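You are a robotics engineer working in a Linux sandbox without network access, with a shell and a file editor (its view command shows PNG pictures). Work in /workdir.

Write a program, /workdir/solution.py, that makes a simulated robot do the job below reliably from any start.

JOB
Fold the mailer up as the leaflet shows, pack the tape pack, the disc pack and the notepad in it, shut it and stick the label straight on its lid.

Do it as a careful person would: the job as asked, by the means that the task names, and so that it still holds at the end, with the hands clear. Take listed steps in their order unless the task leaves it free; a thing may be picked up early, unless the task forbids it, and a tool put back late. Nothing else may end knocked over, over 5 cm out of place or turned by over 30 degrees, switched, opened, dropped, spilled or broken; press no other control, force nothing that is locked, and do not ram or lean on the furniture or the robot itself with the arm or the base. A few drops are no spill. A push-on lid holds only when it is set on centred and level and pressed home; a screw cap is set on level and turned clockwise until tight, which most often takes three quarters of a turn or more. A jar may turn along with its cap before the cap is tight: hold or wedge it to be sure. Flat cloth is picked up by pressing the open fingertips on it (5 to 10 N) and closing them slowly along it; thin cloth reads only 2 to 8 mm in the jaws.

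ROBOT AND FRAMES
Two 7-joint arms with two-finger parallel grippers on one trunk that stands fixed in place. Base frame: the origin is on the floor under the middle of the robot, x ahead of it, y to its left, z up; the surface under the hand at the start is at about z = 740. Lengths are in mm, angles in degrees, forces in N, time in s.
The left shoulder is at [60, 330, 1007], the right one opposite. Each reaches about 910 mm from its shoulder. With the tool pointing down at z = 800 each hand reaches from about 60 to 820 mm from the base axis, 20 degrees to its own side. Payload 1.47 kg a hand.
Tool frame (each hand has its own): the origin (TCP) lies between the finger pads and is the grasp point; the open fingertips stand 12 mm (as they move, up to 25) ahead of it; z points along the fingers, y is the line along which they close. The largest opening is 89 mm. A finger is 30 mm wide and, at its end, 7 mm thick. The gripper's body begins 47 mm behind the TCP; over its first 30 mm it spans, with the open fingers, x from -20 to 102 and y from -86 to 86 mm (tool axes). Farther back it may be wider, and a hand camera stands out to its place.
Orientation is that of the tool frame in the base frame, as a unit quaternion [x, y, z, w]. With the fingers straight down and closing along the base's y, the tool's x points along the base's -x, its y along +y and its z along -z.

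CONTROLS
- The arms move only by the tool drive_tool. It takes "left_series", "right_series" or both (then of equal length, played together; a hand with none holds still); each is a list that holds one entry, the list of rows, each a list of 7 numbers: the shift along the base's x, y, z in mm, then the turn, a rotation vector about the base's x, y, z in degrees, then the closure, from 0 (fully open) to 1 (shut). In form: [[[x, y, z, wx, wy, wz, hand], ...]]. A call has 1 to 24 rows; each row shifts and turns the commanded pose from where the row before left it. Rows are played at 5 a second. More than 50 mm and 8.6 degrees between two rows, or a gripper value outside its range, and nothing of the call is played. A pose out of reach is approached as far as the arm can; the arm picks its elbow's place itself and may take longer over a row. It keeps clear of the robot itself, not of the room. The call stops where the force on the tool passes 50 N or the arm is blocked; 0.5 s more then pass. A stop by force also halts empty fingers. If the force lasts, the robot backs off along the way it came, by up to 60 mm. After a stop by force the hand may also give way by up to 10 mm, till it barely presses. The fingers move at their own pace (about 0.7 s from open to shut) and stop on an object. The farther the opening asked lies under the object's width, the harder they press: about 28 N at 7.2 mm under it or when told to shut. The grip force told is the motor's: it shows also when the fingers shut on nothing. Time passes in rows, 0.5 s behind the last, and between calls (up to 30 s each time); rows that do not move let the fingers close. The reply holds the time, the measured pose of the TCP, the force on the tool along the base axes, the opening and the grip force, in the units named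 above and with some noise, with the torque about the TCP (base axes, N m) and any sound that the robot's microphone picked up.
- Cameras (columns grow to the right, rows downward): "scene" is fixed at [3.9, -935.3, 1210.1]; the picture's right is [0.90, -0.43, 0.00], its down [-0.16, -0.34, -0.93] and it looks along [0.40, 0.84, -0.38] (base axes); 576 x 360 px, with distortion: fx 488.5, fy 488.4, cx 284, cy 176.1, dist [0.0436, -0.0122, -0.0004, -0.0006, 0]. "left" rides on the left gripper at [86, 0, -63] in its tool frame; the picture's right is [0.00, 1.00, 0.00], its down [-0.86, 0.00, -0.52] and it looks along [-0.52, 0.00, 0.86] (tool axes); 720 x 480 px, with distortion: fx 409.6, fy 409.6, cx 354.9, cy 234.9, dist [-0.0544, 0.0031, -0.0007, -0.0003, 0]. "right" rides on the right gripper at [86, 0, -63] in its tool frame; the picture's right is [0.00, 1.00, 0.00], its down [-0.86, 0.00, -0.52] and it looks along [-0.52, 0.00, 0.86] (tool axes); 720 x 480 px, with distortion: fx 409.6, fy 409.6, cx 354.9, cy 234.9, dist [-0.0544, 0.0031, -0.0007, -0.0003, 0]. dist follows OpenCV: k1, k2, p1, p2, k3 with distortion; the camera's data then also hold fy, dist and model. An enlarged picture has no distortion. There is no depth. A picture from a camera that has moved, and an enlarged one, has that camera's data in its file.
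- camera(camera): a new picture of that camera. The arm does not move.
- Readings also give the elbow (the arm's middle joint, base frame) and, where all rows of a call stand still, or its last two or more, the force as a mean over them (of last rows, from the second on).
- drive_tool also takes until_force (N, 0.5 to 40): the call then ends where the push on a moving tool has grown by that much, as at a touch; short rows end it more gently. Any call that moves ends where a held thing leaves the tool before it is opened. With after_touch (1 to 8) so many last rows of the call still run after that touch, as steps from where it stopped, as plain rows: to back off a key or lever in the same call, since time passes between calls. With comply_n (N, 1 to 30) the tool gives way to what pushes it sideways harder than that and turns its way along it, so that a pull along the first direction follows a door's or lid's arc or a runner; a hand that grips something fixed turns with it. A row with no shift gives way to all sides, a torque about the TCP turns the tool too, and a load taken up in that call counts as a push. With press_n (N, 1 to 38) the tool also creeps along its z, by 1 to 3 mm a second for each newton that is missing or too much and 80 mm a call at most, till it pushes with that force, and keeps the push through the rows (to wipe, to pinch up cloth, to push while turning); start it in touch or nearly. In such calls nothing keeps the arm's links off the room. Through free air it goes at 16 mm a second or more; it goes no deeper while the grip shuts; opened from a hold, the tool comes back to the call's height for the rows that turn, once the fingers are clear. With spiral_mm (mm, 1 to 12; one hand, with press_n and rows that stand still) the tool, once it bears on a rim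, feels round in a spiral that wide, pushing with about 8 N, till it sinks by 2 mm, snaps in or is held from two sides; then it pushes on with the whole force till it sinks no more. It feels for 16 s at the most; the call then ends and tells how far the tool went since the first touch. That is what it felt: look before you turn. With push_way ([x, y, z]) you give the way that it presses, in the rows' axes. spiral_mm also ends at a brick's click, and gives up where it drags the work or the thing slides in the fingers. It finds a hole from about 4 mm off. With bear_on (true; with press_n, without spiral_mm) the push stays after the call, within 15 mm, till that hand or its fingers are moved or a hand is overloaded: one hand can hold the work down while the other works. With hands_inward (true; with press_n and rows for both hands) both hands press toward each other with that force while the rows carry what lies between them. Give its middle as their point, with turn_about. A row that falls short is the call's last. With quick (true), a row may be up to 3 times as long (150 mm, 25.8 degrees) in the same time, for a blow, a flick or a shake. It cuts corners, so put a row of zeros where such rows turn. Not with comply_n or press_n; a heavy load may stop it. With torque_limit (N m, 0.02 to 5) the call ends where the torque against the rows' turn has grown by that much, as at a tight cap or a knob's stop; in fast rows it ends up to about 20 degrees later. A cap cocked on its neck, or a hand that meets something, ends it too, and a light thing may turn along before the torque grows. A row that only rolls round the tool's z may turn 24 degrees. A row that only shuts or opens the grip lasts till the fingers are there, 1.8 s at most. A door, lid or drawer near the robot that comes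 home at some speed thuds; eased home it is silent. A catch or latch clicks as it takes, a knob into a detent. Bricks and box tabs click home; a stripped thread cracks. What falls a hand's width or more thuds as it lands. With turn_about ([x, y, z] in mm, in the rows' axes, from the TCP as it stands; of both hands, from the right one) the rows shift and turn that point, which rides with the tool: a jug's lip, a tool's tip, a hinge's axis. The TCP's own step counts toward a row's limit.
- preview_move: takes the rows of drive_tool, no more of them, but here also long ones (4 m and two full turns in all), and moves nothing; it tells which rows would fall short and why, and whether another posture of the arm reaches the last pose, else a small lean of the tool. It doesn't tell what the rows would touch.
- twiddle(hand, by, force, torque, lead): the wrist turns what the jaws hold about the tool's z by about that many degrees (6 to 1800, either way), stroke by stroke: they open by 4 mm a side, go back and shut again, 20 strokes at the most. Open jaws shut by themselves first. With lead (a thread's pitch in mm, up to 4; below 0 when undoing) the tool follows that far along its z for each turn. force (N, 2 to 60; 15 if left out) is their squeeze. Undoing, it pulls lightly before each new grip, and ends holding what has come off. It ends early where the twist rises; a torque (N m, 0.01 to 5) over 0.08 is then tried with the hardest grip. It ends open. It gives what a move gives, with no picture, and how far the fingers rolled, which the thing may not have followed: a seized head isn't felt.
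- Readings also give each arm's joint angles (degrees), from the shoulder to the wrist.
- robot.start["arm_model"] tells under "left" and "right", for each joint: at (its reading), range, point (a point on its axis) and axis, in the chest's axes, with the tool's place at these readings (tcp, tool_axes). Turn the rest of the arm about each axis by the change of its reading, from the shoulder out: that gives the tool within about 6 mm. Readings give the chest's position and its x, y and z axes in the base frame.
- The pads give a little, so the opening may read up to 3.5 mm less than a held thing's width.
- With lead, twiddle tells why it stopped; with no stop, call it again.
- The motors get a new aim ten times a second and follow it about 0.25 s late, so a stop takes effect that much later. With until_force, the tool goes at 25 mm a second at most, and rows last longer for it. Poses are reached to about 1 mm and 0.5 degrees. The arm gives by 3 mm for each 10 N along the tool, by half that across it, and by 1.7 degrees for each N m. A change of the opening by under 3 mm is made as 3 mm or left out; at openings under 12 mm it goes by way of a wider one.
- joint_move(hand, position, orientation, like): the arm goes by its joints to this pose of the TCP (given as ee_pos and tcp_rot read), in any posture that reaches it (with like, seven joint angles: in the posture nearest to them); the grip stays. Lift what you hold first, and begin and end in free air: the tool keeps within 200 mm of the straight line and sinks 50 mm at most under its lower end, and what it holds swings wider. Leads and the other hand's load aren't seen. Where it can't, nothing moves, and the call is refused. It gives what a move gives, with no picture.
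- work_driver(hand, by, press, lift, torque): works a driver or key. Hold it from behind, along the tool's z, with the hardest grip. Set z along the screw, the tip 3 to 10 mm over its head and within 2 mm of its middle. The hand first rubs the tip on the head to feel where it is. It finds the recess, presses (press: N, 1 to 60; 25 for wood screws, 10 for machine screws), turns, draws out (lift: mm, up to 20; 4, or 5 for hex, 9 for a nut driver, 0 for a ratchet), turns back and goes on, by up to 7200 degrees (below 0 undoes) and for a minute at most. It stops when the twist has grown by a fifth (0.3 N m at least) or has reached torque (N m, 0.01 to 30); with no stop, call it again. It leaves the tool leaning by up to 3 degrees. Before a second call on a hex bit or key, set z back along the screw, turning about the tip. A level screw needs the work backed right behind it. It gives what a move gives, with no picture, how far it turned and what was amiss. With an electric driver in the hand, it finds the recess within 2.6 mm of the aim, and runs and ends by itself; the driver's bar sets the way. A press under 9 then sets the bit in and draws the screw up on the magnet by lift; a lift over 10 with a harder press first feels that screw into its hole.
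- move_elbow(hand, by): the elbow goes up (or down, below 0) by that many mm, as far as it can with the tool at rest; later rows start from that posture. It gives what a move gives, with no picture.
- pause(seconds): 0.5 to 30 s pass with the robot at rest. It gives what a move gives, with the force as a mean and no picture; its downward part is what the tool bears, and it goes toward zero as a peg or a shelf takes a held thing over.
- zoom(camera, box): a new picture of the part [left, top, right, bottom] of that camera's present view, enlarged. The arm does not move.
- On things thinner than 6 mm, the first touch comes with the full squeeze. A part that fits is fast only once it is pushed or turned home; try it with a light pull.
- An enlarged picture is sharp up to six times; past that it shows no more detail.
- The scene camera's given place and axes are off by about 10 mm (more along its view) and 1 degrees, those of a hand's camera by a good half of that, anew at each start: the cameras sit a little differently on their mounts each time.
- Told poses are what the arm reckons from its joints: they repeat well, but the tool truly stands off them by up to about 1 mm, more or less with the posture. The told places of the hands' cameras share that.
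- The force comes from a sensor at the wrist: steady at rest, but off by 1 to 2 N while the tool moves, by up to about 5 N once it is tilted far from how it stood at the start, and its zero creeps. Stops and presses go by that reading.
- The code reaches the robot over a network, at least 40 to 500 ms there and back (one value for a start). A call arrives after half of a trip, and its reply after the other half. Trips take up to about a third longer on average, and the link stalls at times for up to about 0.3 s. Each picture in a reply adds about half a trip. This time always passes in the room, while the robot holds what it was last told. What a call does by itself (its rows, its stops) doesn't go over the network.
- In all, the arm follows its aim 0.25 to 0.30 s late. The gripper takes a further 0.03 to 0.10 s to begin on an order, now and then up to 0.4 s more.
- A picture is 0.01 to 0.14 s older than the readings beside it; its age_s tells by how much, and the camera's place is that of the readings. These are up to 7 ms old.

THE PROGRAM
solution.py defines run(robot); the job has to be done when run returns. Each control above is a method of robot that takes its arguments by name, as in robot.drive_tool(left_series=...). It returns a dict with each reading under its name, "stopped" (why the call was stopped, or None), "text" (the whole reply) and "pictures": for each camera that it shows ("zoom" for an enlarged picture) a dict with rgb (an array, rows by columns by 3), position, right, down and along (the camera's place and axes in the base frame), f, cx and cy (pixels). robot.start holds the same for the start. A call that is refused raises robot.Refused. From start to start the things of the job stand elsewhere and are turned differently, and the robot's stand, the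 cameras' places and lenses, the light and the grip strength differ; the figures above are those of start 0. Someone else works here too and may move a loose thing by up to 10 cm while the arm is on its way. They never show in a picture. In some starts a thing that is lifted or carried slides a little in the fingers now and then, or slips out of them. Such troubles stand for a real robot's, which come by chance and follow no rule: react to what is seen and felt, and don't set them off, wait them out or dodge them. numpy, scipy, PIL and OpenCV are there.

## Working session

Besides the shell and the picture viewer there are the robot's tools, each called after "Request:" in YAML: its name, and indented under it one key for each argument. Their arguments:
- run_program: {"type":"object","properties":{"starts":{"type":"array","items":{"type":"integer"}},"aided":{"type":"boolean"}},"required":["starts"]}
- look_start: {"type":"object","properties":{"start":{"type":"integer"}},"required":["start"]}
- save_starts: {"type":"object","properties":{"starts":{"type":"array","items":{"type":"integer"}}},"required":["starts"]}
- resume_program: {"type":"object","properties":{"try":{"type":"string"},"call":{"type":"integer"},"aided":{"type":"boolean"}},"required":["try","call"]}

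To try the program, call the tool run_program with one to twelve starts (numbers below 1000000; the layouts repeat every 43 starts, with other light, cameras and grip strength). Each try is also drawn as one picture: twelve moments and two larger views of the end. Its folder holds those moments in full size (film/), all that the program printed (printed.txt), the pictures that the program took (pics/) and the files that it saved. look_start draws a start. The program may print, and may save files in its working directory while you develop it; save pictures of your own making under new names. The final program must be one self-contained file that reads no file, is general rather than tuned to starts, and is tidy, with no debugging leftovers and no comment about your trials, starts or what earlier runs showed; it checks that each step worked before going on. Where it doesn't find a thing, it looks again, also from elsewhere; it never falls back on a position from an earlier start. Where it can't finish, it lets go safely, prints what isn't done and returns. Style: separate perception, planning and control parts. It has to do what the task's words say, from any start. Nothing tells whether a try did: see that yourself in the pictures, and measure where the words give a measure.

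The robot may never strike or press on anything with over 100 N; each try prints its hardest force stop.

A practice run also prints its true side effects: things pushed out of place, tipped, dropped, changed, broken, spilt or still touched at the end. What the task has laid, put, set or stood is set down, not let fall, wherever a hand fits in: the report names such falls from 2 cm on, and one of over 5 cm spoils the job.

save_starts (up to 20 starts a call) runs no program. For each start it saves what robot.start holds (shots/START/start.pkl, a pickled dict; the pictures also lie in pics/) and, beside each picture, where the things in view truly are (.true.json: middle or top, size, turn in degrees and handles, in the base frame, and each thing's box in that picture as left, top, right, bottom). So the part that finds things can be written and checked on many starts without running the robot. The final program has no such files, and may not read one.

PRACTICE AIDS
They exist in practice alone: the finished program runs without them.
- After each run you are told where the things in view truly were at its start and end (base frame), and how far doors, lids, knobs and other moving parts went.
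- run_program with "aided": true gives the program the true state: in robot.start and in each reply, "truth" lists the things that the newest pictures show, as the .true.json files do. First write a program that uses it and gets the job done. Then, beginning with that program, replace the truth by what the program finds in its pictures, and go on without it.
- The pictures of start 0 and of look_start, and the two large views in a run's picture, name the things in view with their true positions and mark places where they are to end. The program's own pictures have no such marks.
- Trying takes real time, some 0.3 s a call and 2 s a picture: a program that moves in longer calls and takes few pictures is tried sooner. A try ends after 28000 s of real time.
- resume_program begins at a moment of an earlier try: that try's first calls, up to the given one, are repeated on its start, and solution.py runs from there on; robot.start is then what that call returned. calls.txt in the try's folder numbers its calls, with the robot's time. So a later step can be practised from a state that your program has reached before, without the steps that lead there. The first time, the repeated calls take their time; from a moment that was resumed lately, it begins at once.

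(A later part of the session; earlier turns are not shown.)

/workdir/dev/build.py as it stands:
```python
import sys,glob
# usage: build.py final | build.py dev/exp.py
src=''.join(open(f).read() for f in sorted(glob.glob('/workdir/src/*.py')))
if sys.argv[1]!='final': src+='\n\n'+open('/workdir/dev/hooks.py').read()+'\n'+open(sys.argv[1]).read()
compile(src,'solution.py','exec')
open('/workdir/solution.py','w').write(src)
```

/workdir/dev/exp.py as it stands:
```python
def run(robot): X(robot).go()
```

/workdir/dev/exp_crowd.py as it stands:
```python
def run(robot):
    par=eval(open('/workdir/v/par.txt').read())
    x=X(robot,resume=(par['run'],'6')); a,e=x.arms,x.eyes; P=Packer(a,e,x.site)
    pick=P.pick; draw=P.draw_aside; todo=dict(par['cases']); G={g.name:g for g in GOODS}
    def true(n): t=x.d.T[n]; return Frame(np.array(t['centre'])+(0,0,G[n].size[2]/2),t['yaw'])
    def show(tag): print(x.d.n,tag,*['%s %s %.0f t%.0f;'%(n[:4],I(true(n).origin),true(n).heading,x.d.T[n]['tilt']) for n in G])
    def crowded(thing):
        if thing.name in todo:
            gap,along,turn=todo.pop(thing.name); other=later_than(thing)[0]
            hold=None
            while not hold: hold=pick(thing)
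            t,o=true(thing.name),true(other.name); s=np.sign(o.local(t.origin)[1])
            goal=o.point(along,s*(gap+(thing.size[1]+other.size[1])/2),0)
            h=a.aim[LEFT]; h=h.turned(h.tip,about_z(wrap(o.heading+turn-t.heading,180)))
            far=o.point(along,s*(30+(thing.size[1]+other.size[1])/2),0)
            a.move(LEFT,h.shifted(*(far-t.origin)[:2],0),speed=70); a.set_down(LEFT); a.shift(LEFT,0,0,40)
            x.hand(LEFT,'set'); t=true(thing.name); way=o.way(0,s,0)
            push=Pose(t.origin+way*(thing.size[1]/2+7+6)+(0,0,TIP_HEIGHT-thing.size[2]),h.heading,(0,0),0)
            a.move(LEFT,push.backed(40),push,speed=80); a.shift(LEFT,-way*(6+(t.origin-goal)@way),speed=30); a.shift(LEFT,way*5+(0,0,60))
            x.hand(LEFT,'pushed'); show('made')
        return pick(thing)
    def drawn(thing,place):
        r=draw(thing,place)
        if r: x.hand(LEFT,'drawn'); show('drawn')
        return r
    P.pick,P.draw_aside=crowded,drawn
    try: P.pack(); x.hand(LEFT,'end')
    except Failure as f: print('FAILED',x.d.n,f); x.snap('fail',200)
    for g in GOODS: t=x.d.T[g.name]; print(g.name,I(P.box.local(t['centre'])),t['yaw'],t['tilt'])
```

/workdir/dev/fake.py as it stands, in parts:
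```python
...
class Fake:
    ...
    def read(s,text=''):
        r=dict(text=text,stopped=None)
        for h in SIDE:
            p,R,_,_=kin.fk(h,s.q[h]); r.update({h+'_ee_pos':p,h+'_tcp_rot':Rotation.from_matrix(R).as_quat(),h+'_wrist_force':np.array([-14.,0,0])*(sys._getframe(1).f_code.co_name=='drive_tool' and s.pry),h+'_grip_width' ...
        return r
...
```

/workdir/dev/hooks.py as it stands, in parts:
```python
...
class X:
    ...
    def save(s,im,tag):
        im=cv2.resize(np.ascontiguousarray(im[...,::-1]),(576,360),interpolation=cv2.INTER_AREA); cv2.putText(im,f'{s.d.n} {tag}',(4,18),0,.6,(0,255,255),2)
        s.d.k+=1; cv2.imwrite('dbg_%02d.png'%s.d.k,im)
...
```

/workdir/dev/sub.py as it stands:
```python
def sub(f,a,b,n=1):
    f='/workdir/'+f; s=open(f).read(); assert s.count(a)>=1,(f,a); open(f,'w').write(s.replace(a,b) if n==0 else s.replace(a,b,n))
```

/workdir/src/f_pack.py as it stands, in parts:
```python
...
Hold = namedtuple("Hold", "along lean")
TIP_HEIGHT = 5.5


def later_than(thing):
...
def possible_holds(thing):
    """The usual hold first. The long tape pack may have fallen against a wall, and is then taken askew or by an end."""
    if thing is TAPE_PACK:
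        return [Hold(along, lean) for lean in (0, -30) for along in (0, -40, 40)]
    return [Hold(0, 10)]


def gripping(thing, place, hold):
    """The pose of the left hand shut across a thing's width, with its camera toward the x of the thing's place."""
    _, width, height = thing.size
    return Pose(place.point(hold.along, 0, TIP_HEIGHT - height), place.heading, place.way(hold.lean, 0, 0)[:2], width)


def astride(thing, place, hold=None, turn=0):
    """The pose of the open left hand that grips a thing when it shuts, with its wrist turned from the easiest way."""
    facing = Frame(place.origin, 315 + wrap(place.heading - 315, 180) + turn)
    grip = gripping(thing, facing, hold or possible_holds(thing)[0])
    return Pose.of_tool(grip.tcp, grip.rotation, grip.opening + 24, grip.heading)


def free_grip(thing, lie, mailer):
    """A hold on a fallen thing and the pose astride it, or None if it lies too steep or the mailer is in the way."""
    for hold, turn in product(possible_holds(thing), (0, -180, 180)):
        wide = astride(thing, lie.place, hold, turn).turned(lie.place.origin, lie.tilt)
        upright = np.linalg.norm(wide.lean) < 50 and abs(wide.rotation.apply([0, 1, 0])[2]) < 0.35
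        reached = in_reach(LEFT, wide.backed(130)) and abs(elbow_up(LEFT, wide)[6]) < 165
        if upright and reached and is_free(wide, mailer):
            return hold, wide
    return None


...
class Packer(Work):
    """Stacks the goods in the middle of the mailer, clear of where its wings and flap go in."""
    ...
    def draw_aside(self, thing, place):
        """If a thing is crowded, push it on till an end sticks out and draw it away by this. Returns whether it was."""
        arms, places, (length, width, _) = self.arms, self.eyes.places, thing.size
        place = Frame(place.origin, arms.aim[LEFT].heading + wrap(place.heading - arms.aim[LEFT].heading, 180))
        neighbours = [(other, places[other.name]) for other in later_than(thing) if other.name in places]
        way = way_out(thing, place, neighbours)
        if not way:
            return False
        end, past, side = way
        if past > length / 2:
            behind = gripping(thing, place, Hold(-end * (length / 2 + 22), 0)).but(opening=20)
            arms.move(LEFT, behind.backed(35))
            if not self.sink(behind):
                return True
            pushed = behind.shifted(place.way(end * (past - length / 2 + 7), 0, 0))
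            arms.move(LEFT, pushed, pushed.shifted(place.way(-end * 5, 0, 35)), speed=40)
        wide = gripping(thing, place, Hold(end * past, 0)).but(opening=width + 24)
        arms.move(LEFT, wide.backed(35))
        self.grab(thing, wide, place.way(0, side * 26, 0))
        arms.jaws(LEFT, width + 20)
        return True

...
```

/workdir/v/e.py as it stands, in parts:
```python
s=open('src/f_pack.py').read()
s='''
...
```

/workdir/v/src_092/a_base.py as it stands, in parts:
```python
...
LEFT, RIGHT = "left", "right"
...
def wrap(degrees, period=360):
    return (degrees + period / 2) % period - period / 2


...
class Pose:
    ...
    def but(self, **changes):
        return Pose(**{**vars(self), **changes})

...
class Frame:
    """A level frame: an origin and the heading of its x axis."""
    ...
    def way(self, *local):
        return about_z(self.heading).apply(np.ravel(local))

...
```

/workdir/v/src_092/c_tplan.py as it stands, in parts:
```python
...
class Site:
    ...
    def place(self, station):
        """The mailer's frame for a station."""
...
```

View /workdir/v/m.png

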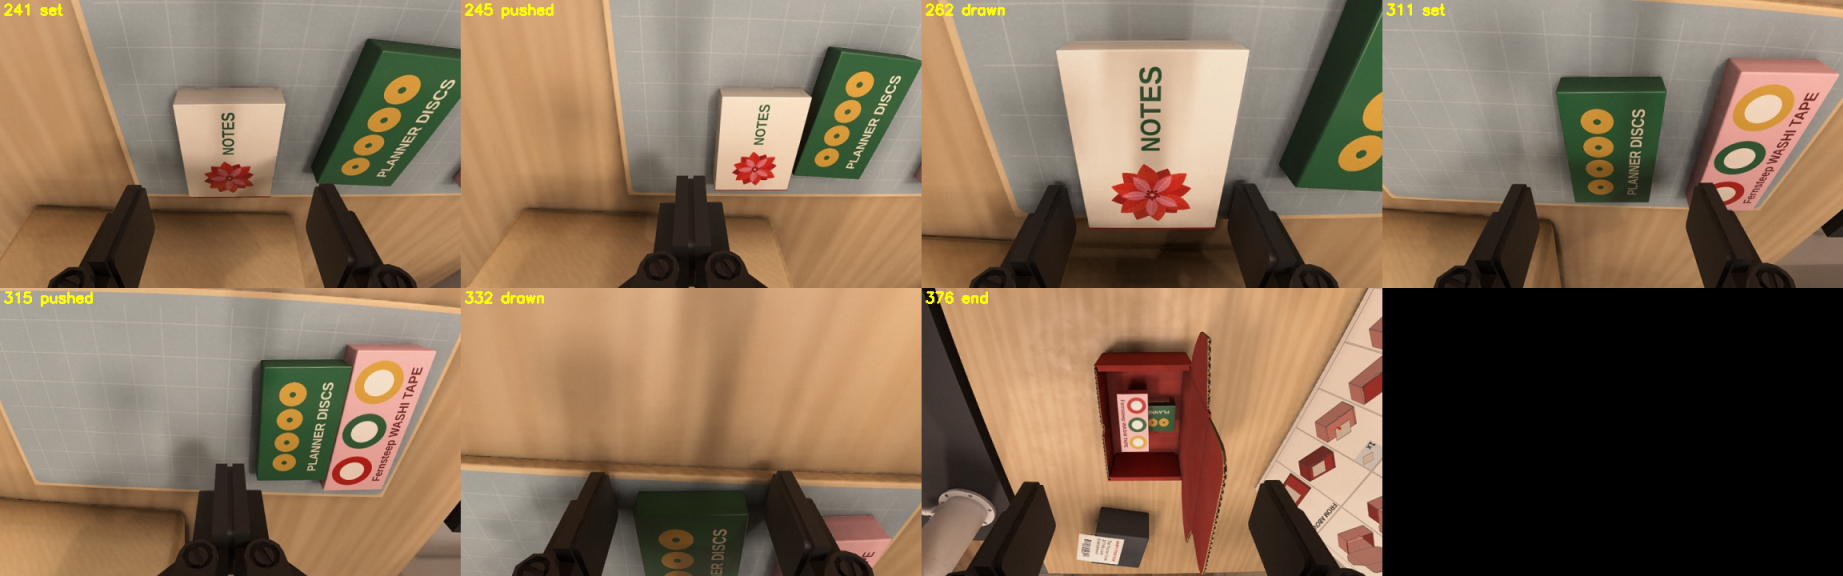

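```bash
cd /workdir && python3 - <<'E'
exec(open('dev/sub.py').read())
f='src/f_pack.py'
sub(f,'''def astride(thing, place, hold=None, turn=0):
    """The pose of the open left hand that grips a thing when it shuts, with its wrist turned from the easiest way."""
    facing = Frame(place.origin, 315 + wrap(place.heading - 315, 180) + turn)
    grip = gripping(thing, facing, hold or possible_holds(thing)[0])
''','''def facing(place, heading):
    """A thing's place with its x toward whichever of its ends is nearer to a heading."""
    return Frame(place.origin, heading + wrap(place.heading - heading, 180))


def astride(thing, place, hold=None, heading=EASY_HEADING):
    """The pose of the open left hand, turned as near to a heading as it can be, that grips a thing when it shuts."""
    grip = gripping(thing, facing(place, heading), hold or possible_holds(thing)[0])
''')
sub(f,'TIP_HEIGHT = 5.5\n','TIP_HEIGHT = 5.5\nEASY_HEADING = 315\n')
sub(f,'astride(thing, lie.place, hold, turn).turned','astride(thing, lie.place, hold, EASY_HEADING + turn).turned')
sub(f,'''Frame(place.origin, arms.aim[LEFT].heading + wrap(place.heading - arms.aim[LEFT].heading, 180))''','facing(place, arms.aim[LEFT].heading)')
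sub(f,'''gripping(thing, place, Hold(end * past, 0)).but(opening=width + 24)''','astride(thing, place, Hold(end * past, 0), place.heading)')
E
grep -n "\bfacing\b" src/*.py; grep -n "astride(" src/*.py dev/*.py | grep -v f_pack
python3 - <<'E'
import glob,re
for s in (316,317,327,322,325):
    print(s,' '.join(f.split('/')[-1][:3]+f.split('_')[-1][0] for f in sorted(glob.glob(f'/workdir/runs/093_start{s}/pics/*.png'))[3:]))
E
```

```text
src/a_base.py:141:    def pad_pose(self, hand, point, facing, turn, lean=(0, 0), opening=OPEN):
src/a_base.py:142:        """A pose with the tip of one pad at a point: the pad whose face looks along facing."""
src/a_base.py:145:        return pose.shifted(across * np.sign(across @ self.way(facing)) * opening / 2)
src/c_sight.py:36:    def facing(self, pairs):
src/c_sight.py:142:            face = view.pixels(faces[view.facing(faces[:, 0])], mount)
src/c_sight.py:196:    face = view.facing(points[:, index, 0])
src/f_pack.py:29:def facing(place, heading):
src/f_pack.py:36:    grip = gripping(thing, facing(place, heading), hold or possible_holds(thing)[0])
src/f_pack.py:99:        place = facing(place, arms.aim[LEFT].heading)
316 005l 007r 011l 015l 020l 025r 029r 033r 038r 047r 050r 052r 078l 095l 127l 137r 158r 165r 175l 195l 210r 230r 257l 260l 262l 279l 282l 284l 300l 303l 305l 321l 323l 367r 387r 396r 399r 403r 417l 458l
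317 005l 007r 011l 015l 019l 024r 028r 032r 037r 046r 048r 051r 077l 094l 126l 136r 157r 164r 174l 194l 209r 228r 256l 259l 261l 274l 277l 281l 285l 300l 304l 308l 312l 332l 344l 347l 349l 365l 368l 370l 386l 388l 431r 451r 460r 463r 467r 481l 521l
327 005l 007r 011l 015l 019l 024r 028r 032r 037r 045l 056l 065r 067r 069r 095l 111l 143l 153r 174r 180r 190l 210l 225r 245r 272l 275l 277l 293l 297l 299l 315l 318l 320l 336l 338l 381r 401r 409r 412r 417r 430l 471l
322 005l 007r 011l 015l 019l 024r 028r 033r 038r 047r 050r 052r 078l 094l 126l 136r 157r 164r 174l 194l 209r 228r 256l 259l 261l 278l 281l 283l 289l 291l 307l 311l 313l 329l 331l 374r 394r 404r 407r 411r 424l 465l
325 005l 007r 011l 014l 019l 024r 028r 032r 037r 046r 048r 051r 077l 094l 126l 136r 157r 164r 174l 194l 209r 234r 261l 265l 267l 283l 286l 288l 304l 308l 310l 326l 328l 371r 391r 401r 404r 408r 425l 465l
```

View /workdir/runs/093_start317/film.png

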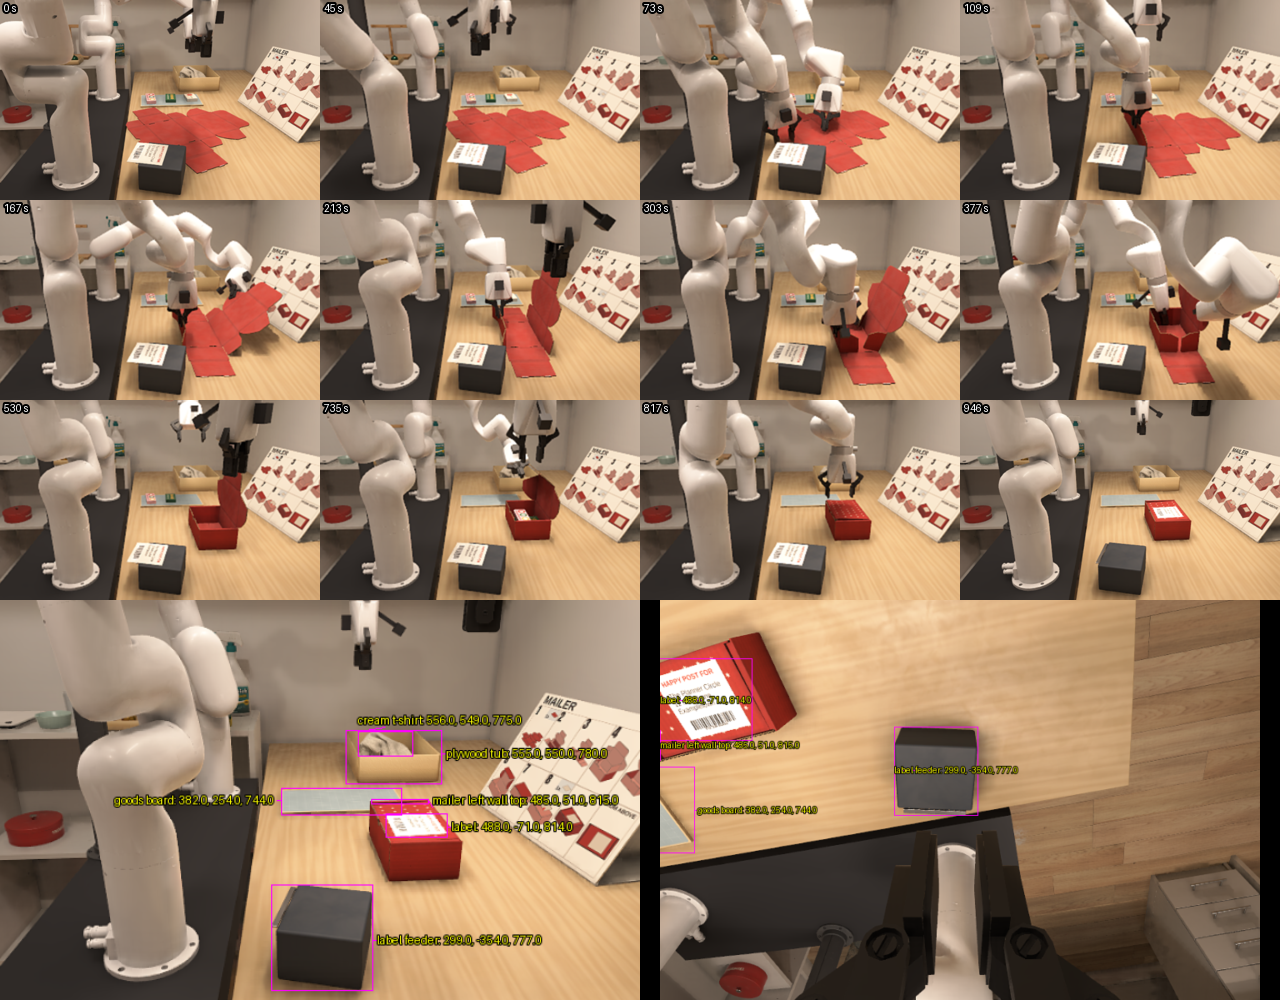

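```bash
cd /workdir && sed -i 's/^def facing(place/def aligned(place/; s/facing(place, /aligned(place, /' src/f_pack.py && grep -n "aligned" src/*.py && cat src/h_label.py; python3 - <<'E'
from PIL import Image
fs=[f'runs/093_start317/pics/{n}_left.png' for n in (261,274,277,300,304,332,344,521)]
W=Image.new('RGB',(4*480,2*320))
for i,f in enumerate(fs): W.paste(Image.open(f).resize((480,320)),((i%4)*480,(i//4)*320))
W.save('v/m.png')
E
```

```text
src/f_pack.py:29:def aligned(place, heading):
src/f_pack.py:36:    grip = gripping(thing, aligned(place, heading), hold or possible_holds(thing)[0])
src/f_pack.py:99:        place = aligned(place, arms.aim[LEFT].heading)


# ---------------------------------------------------------------- control: the label

class Labeller(Work):
    """Peels the label off its feeder by a corner and lays it on the lid.

    A label's frame here has x toward the top of its print.
    """

    LID_TOP, HIGH = 75, TABLE + 430
    slant = 78

    def grip(self, label, opening=0.0):
        """The right hand, lying level and slanted against the label's x, on its overhanging right corner."""
        lean = -87 * vec(cos(self.slant), sin(self.slant))
        return label.pose(RIGHT, (-45, -35, 1.5), 270 - self.slant, lean, opening)

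    def find(self):
        """The label's frame on its feeder, as seen from close above."""
        eyes = self.eyes
        place = eyes.places[LABEL.name]
        for _ in range(3):
            view = eyes.view(RIGHT, overlook(RIGHT, place.point(42, 90, 220), 270 - self.slant, 0, place.heading + 90))
            if seen := eyes.spot(view, LABEL, place.origin, 40, (FEEDER,)):
                return Frame(seen.origin, seen.heading + 90)
            place = eyes.search(RIGHT, LABEL, (FEEDER,))
        raise Failure("the label was not found")

    def approach(self):
        """Bring the level hand before the label, and again if that is moved meanwhile. Returns the label's frame."""
        arms, eyes, before = self.arms, self.eyes, None
        for _ in range(3):
            label = self.find()
            self.slant = np.interp(wrap(label.heading), (10, 30), (78, 70))
            ready = self.grip(label, 18).backed(25)
            arms.move(RIGHT, raised(RIGHT, arms.aim[RIGHT].but(opening=18), self.HIGH))
            if not arms.swing(RIGHT, ready.shifted(0, 0, 170), arms.HAND_LEVEL):
                arms.move(RIGHT, ready.shifted(0, 0, 170))
            arms.move(RIGHT, ready.shifted(label.way(20, 0, 70)))
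            unmoved = before and np.linalg.norm(before.origin - label.origin) < 5
            if unmoved or eyes.glimpse(eyes.view(RIGHT), LABEL, eyes.places[LABEL.name], 14, 1):
                arms.move(RIGHT, ready.shifted(0, 0, 40), ready)
                return label
            before = label
            self.withdraw()
        raise Failure("the label does not stay in its place")

    def withdraw(self):
        """Take the level hand up and point it down again."""
        self.arms.move(RIGHT, raised(RIGHT, self.arms.aim[RIGHT], TABLE + 240))
        self.arms.swing(RIGHT, Frame((450, -420, self.HIGH), 0).pose(RIGHT, (0, 0, 0), 270 - self.slant))

    def loosen(self, label):
        """Curl the gripped corner up until it lifts freely. A straight pull would sooner tip the feeder."""
        arms, grip = self.arms, self.grip(label)
        fulcrum, axis = label.point(-31, -40, 1.5), label.way(-0.7, 0.7, 0)
        for curl in (8, 14, 20):
            arms.move(RIGHT, *[grip.turned(fulcrum, spin(axis, angle)) for angle in steps(0, curl, 3)], speed=20)
            arms.move(RIGHT, grip, speed=20)
            resting = arms.force(RIGHT)
            arms.move(RIGHT, grip.shifted(0, 0, 4), speed=10)
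            if (resting - arms.force(RIGHT))[2] < 3:
                return

    def peel(self):
        arms, label = self.arms, self.approach()
        grip = self.grip(label)
        arms.move(RIGHT, self.grip(label, 18), speed=40)
        arms.move(RIGHT, grip, grip, grip)
        self.loosen(label)
        path = []
        for z in steps(6, 70, 2):
            ahead = z * z / 60 if z < 20 else 6.7 + 0.6 * (z - 20)
            path.append(grip.shifted(label.way(0.9 * ahead, 0.4 * ahead, z)))
        arms.move(RIGHT, *path, speed=20)
        arms.shift(RIGHT, 0, 0, 30, speed=50)

    @property
    def goal(self):
        return Frame(self.box.point(0, -20, self.LID_TOP), self.box.heading)

    def laying(self, goal, height):
        """The right hand at this height over the lid, such that the drooping label unrolls onto a goal."""
        grip, slack = self.grip(goal), (height / 52) ** 2
        dip = spin(goal.way(-0.7, 0.7, 0), np.interp(height, (13, 50), (15, 0)))
        return grip.turned(grip.tip, dip).shifted(goal.way(11 * slack, 8 * slack, height))

    def fetch(self):
        """Bring the label over the lid. Returns the goal to aim at, which allows for how it hangs in the fingers."""
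        arms, eyes, goal = self.arms, self.eyes, self.goal
        flat = Frame(goal.point(4, 8, 110), goal.heading)
        for _ in range(3):
            self.peel()
            arms.move(RIGHT, self.grip(flat), speed=100)
            view = eyes.view(LEFT, overlook(LEFT, flat.point(0, 22, 220), 90, 25, goal.heading))
            if seen := find_drooping(view, flat, LABEL.size[1::-1], flat.point(-38, -38, 0)):
                aim = Frame(goal.origin, goal.heading - (seen.heading - flat.heading))
                return Frame(aim.point(-flat.local(seen.origin)), aim.heading)
            arms.park(LEFT)
            self.withdraw()
        raise Failure("the label did not come off its feeder")

    def dabber(self, x, y, height):
        return self.goal.pose(LEFT, (x, y, height), 225, (6, 6))

    def lay(self):
        """Lay the label down, and hold it there while the right hand draws its finger out from under the glue."""
        arms, aim = self.arms, self.fetch()
        arms.move(RIGHT, self.laying(aim, 90), speed=50)
        arms.move(RIGHT, *[self.laying(aim, height) for height in steps(90, 13, 4)], speed=25)
        arms.move(LEFT, self.dabber(28, 42, 92), self.dabber(8, 12, 12))
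        self.hold_down(18)
        arms.move(RIGHT, arms.aim[RIGHT].but(opening=14).shifted(0, 0, 7), speed=25)
        arms.shift(RIGHT, aim.way(-29, -29, 0), speed=20)
        arms.ease_off(LEFT)
        arms.move(RIGHT, arms.aim[RIGHT].backed(30).shifted(0, 0, 40), arms.aim[RIGHT].shifted(aim.way(0, -150, 100)))
        self.withdraw()

    def press_on(self):
        for x, y in ((0, -32), (-32, -32), (-32, 0), (-32, 32), (0, 32), (32, 32), (32, 0), (32, -32)):
            self.arms.move(LEFT, self.dabber(x, y, 22), self.dabber(x, y, 8), speed=120)
            self.arms.touch(LEFT, (0, 0, -16), 5, 25)
            self.arms.move(LEFT, self.dabber(x, y, 22), speed=120)
        view = self.eyes.view(LEFT, overlook(LEFT, self.goal.point(0, 0, 260), 180, CAMERA_TILT, self.box.heading))
        self.arms.park(LEFT)
        label = self.eyes.spot(view, LABEL, self.goal.origin, 60, (self.LID_TOP,))
        if not label:
            raise Failure("the label is not to be seen on the lid")
        if abs(wrap(label.heading + 90 - self.box.heading)) > 5:
            raise Failure("the label sticks askew")
```

View /workdir/v/m.png

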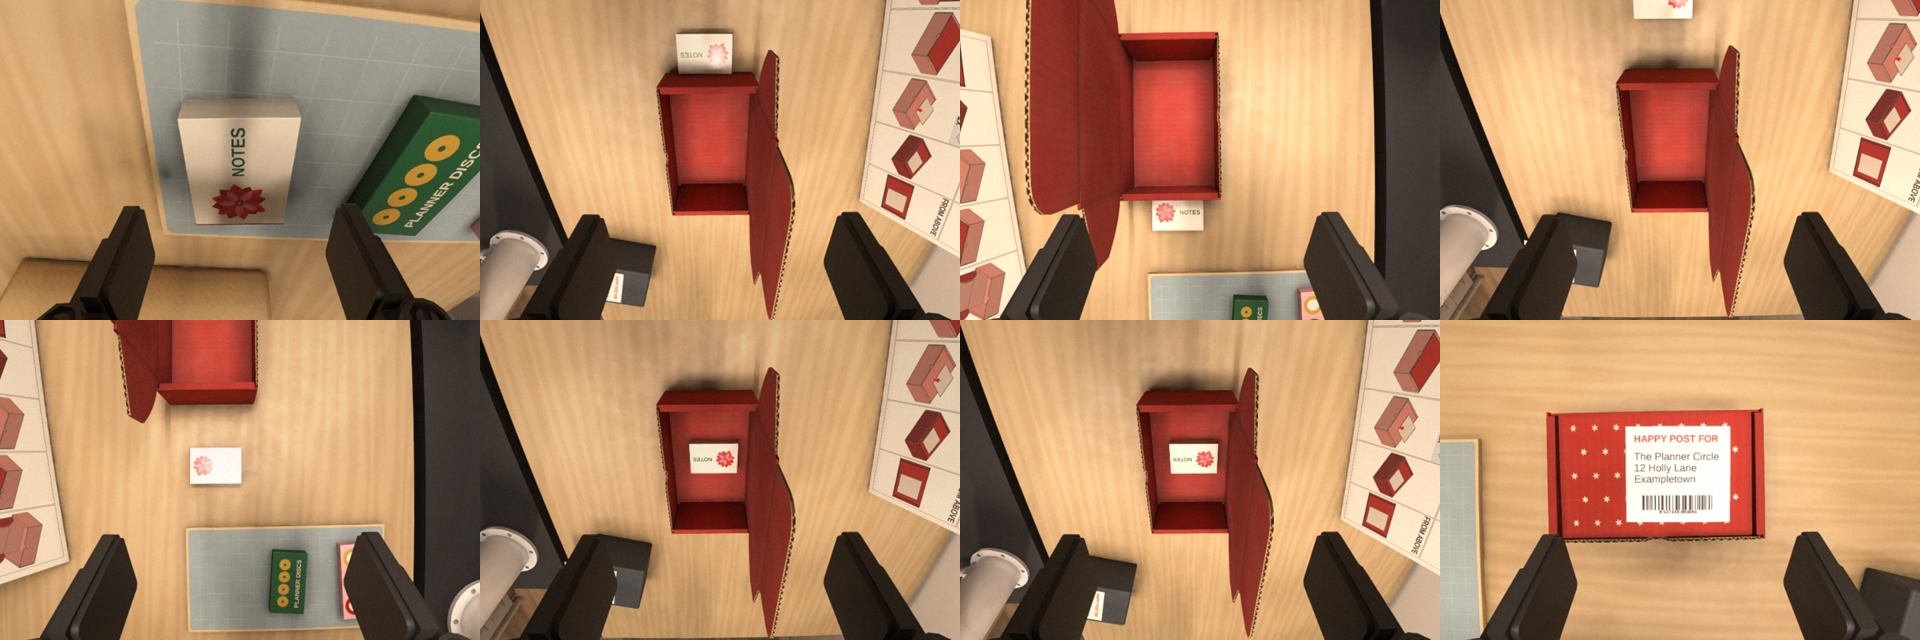

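```bash
cd /workdir
grep "^CK 6" runs/084_start162/log.txt runs/083_start104/log.txt
python3 - <<'E'
exec(open('/workdir/dev/sub.py').read())
sub('dev/exp_crowd.py',"par=eval(open('/workdir/v/par.txt').read())","par=min(eval(open('/workdir/v/par.txt').read()),key=lambda p:abs(p['y']-[t for t in robot.start.get('truth',[]) if t['name']=='disc pack'][0]['centre'][1]) if False else abs(p['t']-robot.start['time']))")
E
grep -h "^CK 6" runs/084_start162/log.txt runs/083_start104/log.txt | python3 -c "
import sys
a,b=[float(l.split()[4]) for l in sys.stdin]
print([dict(run='084_start162',t=a,cases={'notepad':(8,0,0),'disc pack':(14,12,-8)}),dict(run='083_start104',t=b,cases={'notepad':(18,10,-6),'disc pack':(12,-18,4)})])" > v/par.txt; cat v/par.txt; python3 dev/build.py dev/exp_crowd.py
```

```text
runs/084_start162/log.txt:CK 6 211 t 427.8 box 474,-71 0
runs/083_start104/log.txt:CK 6 202 t 425.4 box 470,-68 0
[{'run': '084_start162', 't': 427.8, 'cases': {'notepad': (8, 0, 0), 'disc pack': (14, 12, -8)}}, {'run': '083_start104', 't': 425.4, 'cases': {'notepad': (18, 10, -6), 'disc pack': (12, -18, 4)}}]
```

Request:
resume_program:
  try: "084_start162"
  call: 211
  aided: true

```text
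start 162: the program ran to its end; ended at 649 s after 137 calls; force stops 0; side effects: none; picture: runs/096_start162/film.png
truly, at the start (base frame, mm): mailer middle [424.0, -73.0, 741.0], turned -128.0 degrees; tape pack middle [647.0, 283.0, 756.0], turned 90.0 degrees; mailer inside top [427.0, -76.0, 743.0], turned -128.0 degrees; disc pack middle [547.0, 289.0, 756.0], turned 83.0 degrees; notepad middle [447.0, 295.0, 756.0], turned 92.0 degrees; label middle [368.0, -459.0, 815.0], turned -114.0 degrees; mailer right back ear middle [422.0, -233.0, 741.0], turned to 0.0 degrees (shut 90.0, open 0.0); mailer left front ear middle [425.0, 87.0, 741.0], turned to -0.0 degrees (shut 90.0, open 0.0); mailer right outer wall middle [338.0, -184.0, 741.0], turned to -0.0 degrees (shut 90.0, open 0.0); mailer back wall middle [501.0, -133.0, 741.0], turned to -0.0 degrees (shut 90.0, open 0.0); mailer right wall top middle [314.0, -216.0, 741.0], turned to 0.0 degrees (shut 90.0, open 0.0); mailer right lid wing middle [504.0, -287.0, 741.0], turned to 0.0 degrees (shut 90.0, open 0.0); mailer left inner wall middle [558.0, 100.0, 741.0], turned to 0.0 degrees (shut 90.0, open 0.0); mailer right inner wall middle [290.0, -247.0, 741.0], turned to 0.0 degrees (shut 90.0, open 0.0); mailer left wall top middle [534.0, 69.0, 741.0], turned to 0.0 degrees (shut 90.0, open 0.0); goods board middle [547.0, 289.0, 744.0], turned 87.0 degrees
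truly, at the end (base frame, mm): mailer middle [472.0, -70.0, 741.0], turned -90.0 degrees; tape pack middle [457.0, -71.0, 784.0], turned 90.0 degrees; disc pack middle [479.0, -70.0, 768.0], turned 1.0 degrees; notepad middle [479.0, -70.0, 751.0], turned 0.0 degrees; label middle [368.0, -459.0, 815.0], turned -114.0 degrees; mailer tuck flap middle [535.0, -70.0, 967.0], turned to -0.0 degrees (shut 90.0, open 0.0); mailer left lid wing middle [534.0, 49.0, 875.0], turned to 0.5 degrees (shut 90.0, open 0.0); mailer lid middle [534.0, -70.0, 874.0], turned to 0.3 degrees (shut 90.0, open 0.0); mailer left wall top middle [472.0, 30.0, 814.0], turned to 92.2 degrees (shut 90.0, open 0.0); mailer left outer wall middle [472.0, 33.0, 778.0], turned to 89.6 degrees (shut 90.0, open 0.0); mailer left inner wall middle [472.0, 26.0, 778.0], turned to 87.2 degrees (shut 90.0, open 0.0); label feeder middle [401.0, -474.0, 777.0], turned -114.0 degrees; mailer right lid wing middle [535.0, -190.0, 875.0], turned to -0.1 degrees (shut 90.0, open 0.0); mailer back wall middle [534.0, -70.0, 778.0], turned to 89.6 degrees (shut 90.0, open 0.0); mailer front wall middle [410.0, -70.0, 778.0], turned to 89.2 degrees (shut 90.0, open 0.0); mailer right wall top middle [472.0, -170.0, 814.0], turned to 91.9 degrees (shut 90.0, open 0.0)
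truly, parts that move: mailer right back ear turns from 90 (shut) to 0 (open) degrees: 0 at the start, -5 to 147.4 on the way, 89.5 at the end; mailer left front ear turns from 90 (shut) to 0 (open) degrees: -0 at the start, -37.1 to 142 on the way, 89.5 at the end; mailer right outer wall turns from 90 (shut) to 0 (open) degrees: -0 at the start, -0 to 90.3 on the way, 89.6 at the end; mailer back wall turns from 90 (shut) to 0 (open) degrees: -0 at the start, -0 to 143.9 on the way, 89.6 at the end; mailer right wall top turns from 90 (shut) to 0 (open) degrees: 0 at the start, 0 to 98.2 on the way, 91.9 at the end; mailer right lid wing turns from 90 (shut) to 0 (open) degrees: 0 at the start, -0.8 to 0 on the way, -0.1 at the end; mailer left inner wall turns from 90 (shut) to 0 (open) degrees: 0 at the start, 0 to 109.1 on the way, 87.2 at the end; mailer right inner wall turns from 90 (shut) to 0 (open) degrees: 0 at the start, 0 to 109.1 on the way, 87.5 at the end
229 made note 495,295,765 83 t0; disc 547,289,764 83 t0; tape 647,283,765 90 t0;
246 drawn note 468,271,765 83 t0; disc 548,289,764 84 t0; tape 647,283,765 90 t0;
287 made note 478,-70,760 0 t0; disc 593,293,764 82 t0; tape 647,283,765 90 t0;
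304 drawn note 478,-70,760 0 t0; disc 571,324,764 82 t0; tape 647,283,765 90 t0;
notepad 6,1,11 0.0 0
disc pack 6,1,28 1.0 0
tape pack -16,0,44 90.0 0
```

Request:
resume_program:
  try: "083_start104"
  call: 202
  aided: true

```text
start 104: the program ran to its end; ended at 665 s after 143 calls; force stops 0; side effects: none; picture: runs/097_start104/film.png
truly, at the start (base frame, mm): mailer middle [511.0, -35.0, 741.0], turned -103.0 degrees; tape pack middle [452.0, 341.0, 756.0], turned -86.0 degrees; mailer inside top [514.0, -36.0, 743.0], turned -103.0 degrees; disc pack middle [552.0, 343.0, 756.0], turned -93.0 degrees; notepad middle [652.0, 344.0, 756.0], turned -84.0 degrees; label middle [512.0, -397.0, 815.0], turned -74.0 degrees; mailer right front ear middle [388.0, -138.0, 741.0], turned to -0.0 degrees (shut 90.0, open 0.0); mailer front wall middle [415.0, -14.0, 741.0], turned to 0.0 degrees (shut 90.0, open 0.0); mailer left front ear middle [445.0, 111.0, 741.0], turned to -0.0 degrees (shut 90.0, open 0.0); mailer right outer wall middle [480.0, -172.0, 741.0], turned to 0.0 degrees (shut 90.0, open 0.0); mailer right wall top middle [471.0, -211.0, 741.0], turned to 0.0 degrees (shut 90.0, open 0.0); mailer left inner wall middle [559.0, 178.0, 741.0], turned to 0.0 degrees (shut 90.0, open 0.0); mailer left wall top middle [550.0, 140.0, 741.0], turned to 0.0 degrees (shut 90.0, open 0.0); mailer left outer wall middle [542.0, 101.0, 741.0], turned to 0.0 degrees (shut 90.0, open 0.0); mailer right inner wall middle [462.0, -249.0, 741.0], turned to 0.0 degrees (shut 90.0, open 0.0); goods board middle [552.0, 343.0, 744.0], turned -89.0 degrees
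truly, at the end (base frame, mm): mailer middle [469.0, -69.0, 741.0], turned -90.0 degrees; tape pack middle [453.0, -68.0, 784.0], turned -90.0 degrees; disc pack middle [475.0, -67.0, 768.0], turned -180.0 degrees; notepad middle [474.0, -67.0, 751.0], turned -180.0 degrees; label middle [512.0, -397.0, 815.0], turned -74.0 degrees; mailer tuck flap middle [532.0, -69.0, 967.0], turned to -0.0 degrees (shut 90.0, open 0.0); mailer left lid wing middle [531.0, 51.0, 875.0], turned to 0.7 degrees (shut 90.0, open 0.0); mailer lid middle [532.0, -69.0, 874.0], turned to 0.1 degrees (shut 90.0, open 0.0); mailer left wall top middle [469.0, 32.0, 815.0], turned to 90.2 degrees (shut 90.0, open 0.0); mailer left outer wall middle [469.0, 35.0, 778.0], turned to 89.6 degrees (shut 90.0, open 0.0); mailer left inner wall middle [469.0, 28.0, 779.0], turned to 89.3 degrees (shut 90.0, open 0.0); mailer right lid wing middle [532.0, -188.0, 875.0], turned to -0.1 degrees (shut 90.0, open 0.0); label feeder middle [548.0, -387.0, 777.0], turned -74.0 degrees; mailer back wall middle [531.0, -69.0, 778.0], turned to 89.6 degrees (shut 90.0, open 0.0); mailer front wall middle [407.0, -69.0, 778.0], turned to 89.3 degrees (shut 90.0, open 0.0); mailer right wall top middle [469.0, -169.0, 814.0], turned to 91.8 degrees (shut 90.0, open 0.0)
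truly, parts that move: mailer right front ear turns from 90 (shut) to 0 (open) degrees: -0 at the start, -36.9 to 141.2 on the way, 89.5 at the end; mailer front wall turns from 90 (shut) to 0 (open) degrees: 0 at the start, 0 to 150.5 on the way, 89.3 at the end; mailer left front ear turns from 90 (shut) to 0 (open) degrees: -0 at the start, -36.9 to 141.9 on the way, 89.5 at the end; mailer right outer wall turns from 90 (shut) to 0 (open) degrees: 0 at the start, 0 to 90.3 on the way, 89.6 at the end; mailer right wall top turns from 90 (shut) to 0 (open) degrees: 0 at the start, -0.1 to 97.9 on the way, 91.8 at the end; mailer left inner wall turns from 90 (shut) to 0 (open) degrees: 0 at the start, 0 to 109.3 on the way, 89.3 at the end; mailer left wall top turns from 90 (shut) to 0 (open) degrees: 0 at the start, 0 to 98.6 on the way, 90.2 at the end; mailer left outer wall turns from 90 (shut) to 0 (open) degrees: 0 at the start, 0 to 90.3 on the way, 89.6 at the end
226 made note 616,329,765 -99 t0; disc 552,343,764 -93 t0; tape 452,341,765 -86 t0;
243 drawn note 639,303,765 -98 t0; disc 552,343,764 -93 t0; tape 452,341,765 -86 t0;
284 made note 474,-67,760 -180 t0; disc 504,362,764 -82 t0; tape 452,341,765 -86 t0;
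301 drawn note 474,-67,760 -180 t0; disc 528,382,764 -83 t0; tape 452,341,765 -86 t0;
notepad 4,1,11 -180.0 0
disc pack 5,1,28 -180.0 0
tape pack -17,0,44 -90.0 0
```

```bash
cd /workdir && python3 dev/build.py final && awk 'length>120' solution.py | wc -l && rm -rf v/src_098 && cp -r src v/src_098 && sed -n 1,140p src/f_pack.py
```

```text
0


# ---------------------------------------------------------------- planning: how the goods are held

# A hold: how far from a thing's middle the fingers are, and how far the wrist leans, both toward the camera's side.
Hold = namedtuple("Hold", "along lean")
TIP_HEIGHT = 5.5
EASY_HEADING = 315


def later_than(thing):
    """The goods that are packed later than a thing."""
    return GOODS[GOODS.index(thing) + 1:]


def possible_holds(thing):
    """The usual hold first. The long tape pack may have fallen against a wall, and is then taken askew or by an end."""
    if thing is TAPE_PACK:
        return [Hold(along, lean) for lean in (0, -30) for along in (0, -40, 40)]
    return [Hold(0, 10)]


def gripping(thing, place, hold):
    """The pose of the left hand shut across a thing's width, with its camera toward the x of the thing's place."""
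    _, width, height = thing.size
    return Pose(place.point(hold.along, 0, TIP_HEIGHT - height), place.heading, place.way(hold.lean, 0, 0)[:2], width)


def aligned(place, heading):
    """A thing's place with its x toward whichever of its ends is nearer to a heading."""
    return Frame(place.origin, heading + wrap(place.heading - heading, 180))


def astride(thing, place, hold=None, heading=EASY_HEADING):
    """The pose of the open left hand, turned as near to a heading as it can be, that grips a thing when it shuts."""
    grip = gripping(thing, aligned(place, heading), hold or possible_holds(thing)[0])
    return Pose.of_tool(grip.tcp, grip.rotation, grip.opening + 24, grip.heading)


def free_grip(thing, lie, mailer):
    """A hold on a fallen thing and the pose astride it, or None if it lies too steep or the mailer is in the way."""
    for hold, turn in product(possible_holds(thing), (0, -180, 180)):
        wide = astride(thing, lie.place, hold, EASY_HEADING + turn).turned(lie.place.origin, lie.tilt)
        upright = np.linalg.norm(wide.lean) < 50 and abs(wide.rotation.apply([0, 1, 0])[2]) < 0.35
        reached = in_reach(LEFT, wide.backed(130)) and abs(elbow_up(LEFT, wide)[6]) < 165
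        if upright and reached and is_free(wide, mailer):
            return hold, wide
    return None


def way_out(thing, place, neighbours):
    """How to free a thing that lies too near a neighbour for a finger to get between them, or None if it does not.

    Returns, in the frame of its place, the end at which there is room soonest, how far from its middle
    the fingers pass the neighbour there, and the side to draw it to.
    """
    length, width, height = thing.size
    tops = [corners_of(other, Lie(where, Rotation.identity()))[[0, 1, 3, 2]] for other, where in neighbours]
    x, y, z = place.local(np.reshape([pair[0] for top in tops for pair in rim(top, 3)], (-1, 3))).T
    near = (abs(x) < length) & (abs(y) < width / 2 + 22) & (z > TIP_HEIGHT - height)
    if not (near & (abs(x) < 20)).any():
        return None
    end = -np.copysign(1, x[near].min() + x[near].max())
    return end, (end * x[near]).max() + 21, -np.copysign(1, y[near].mean())


# ---------------------------------------------------------------- control: packing

class Packer(Work):
    """Stacks the goods in the middle of the mailer, clear of where its wings and flap go in."""

    SQUEEZE = 4.0
    FLOORS = (MAT, 0)

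    def seat(self, thing, floor, hold):
        """The pose in which the left hand sets a thing down on this height, and where it comes down from."""
        x, heading, nearer, height = (-16, 270, 16, 96) if thing is TAPE_PACK else (4, 180, 8, 90)
        place = Frame(self.box.point(x, 0, floor + thing.size[2]), self.box.heading + heading)
        seat = gripping(thing, place, hold).but(opening=thing.size[1] - self.SQUEEZE)
        return seat, seat.shifted(self.box.way(-nearer, 0, height - floor - TIP_HEIGHT))

    def sink(self, pose):
        """Feel down to a pose with the left hand. Returns whether nothing was in the way."""
        arms = self.arms
        arms.move(LEFT, pose.backed(20), speed=70)
        return not arms.touch(LEFT, pose.tip - arms.aim[LEFT].tip, 4, 25) or arms.aim[LEFT].apart(pose) <= 6

    def grab(self, thing, wide, shift=(0, 0, 30)):
        """Shut the left hand on a thing and lift or shift it a little. Returns whether it came along."""
        arms, width = self.arms, thing.size[1]
        if not self.sink(wide) or abs(arms.jaws(LEFT, width - self.SQUEEZE) - width) > 3.5 or not arms.holds(LEFT):
            return False
        arms.shift(LEFT, shift, speed=70)
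        return arms.holds(LEFT)

    def draw_aside(self, thing, place):
        """If a thing is crowded, push it on till an end sticks out and draw it away by this. Returns whether it was."""
        arms, places, (length, width, _) = self.arms, self.eyes.places, thing.size
        place = aligned(place, arms.aim[LEFT].heading)
        neighbours = [(other, places[other.name]) for other in later_than(thing) if other.name in places]
        way = way_out(thing, place, neighbours)
        if not way:
            return False
        end, past, side = way
        if past > length / 2:
            behind = gripping(thing, place, Hold(-end * (length / 2 + 22), 0)).but(opening=20)
            arms.move(LEFT, behind.backed(35))
            if not self.sink(behind):
                return True
            pushed = behind.shifted(place.way(end * (past - length / 2 + 7), 0, 0))
            arms.move(LEFT, pushed, pushed.shifted(place.way(-end * 5, 0, 35)), speed=40)
        wide = astride(thing, place, Hold(end * past, 0), place.heading)
        arms.move(LEFT, wide.backed(35))
        self.grab(thing, wide, place.way(0, side * 26, 0))
        arms.jaws(LEFT, width + 20)
        return True

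    def pick(self, thing):
        """Returns the left hand's hold on a thing, or None. It may be moved at any time, so the hand keeps looking."""
        arms, eyes = self.arms, self.eyes
        place = eyes.places.get(thing.name) or eyes.search(LEFT, thing, self.FLOORS)
        view = eyes.view(LEFT, astride(thing, place).backed(170))
        place = eyes.spot(view, thing, place.origin, 130, self.FLOORS) or eyes.search(LEFT, thing, self.FLOORS)
        for other in later_than(thing):
            eyes.spot(view, other, place.origin, 130, self.FLOORS)
        wide = astride(thing, place)
        arms.move(LEFT, raised(LEFT, wide, TABLE + 130), wide.shifted(0, 0, 35))
        place = eyes.confirm(eyes.view(LEFT), thing, self.FLOORS)
        if not place or self.draw_aside(thing, place) or not self.grab(thing, astride(thing, place)):
            return None
        return possible_holds(thing)[0]

    def make_room(self):
        """Slide the tray away from something that has fallen against it."""
        x, y, _ = self.box.origin
        if y < FOR_PACKING.y[0] - 30:
            raise Failure("a thing has fallen where it cannot be gripped")
        self.arms.park(LEFT)
        self.take_wall(RIGHT)
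        self.carry(RIGHT, FOR_PACKING._replace(x=(x,) * 3, y=(y - 65,) * 3))
```

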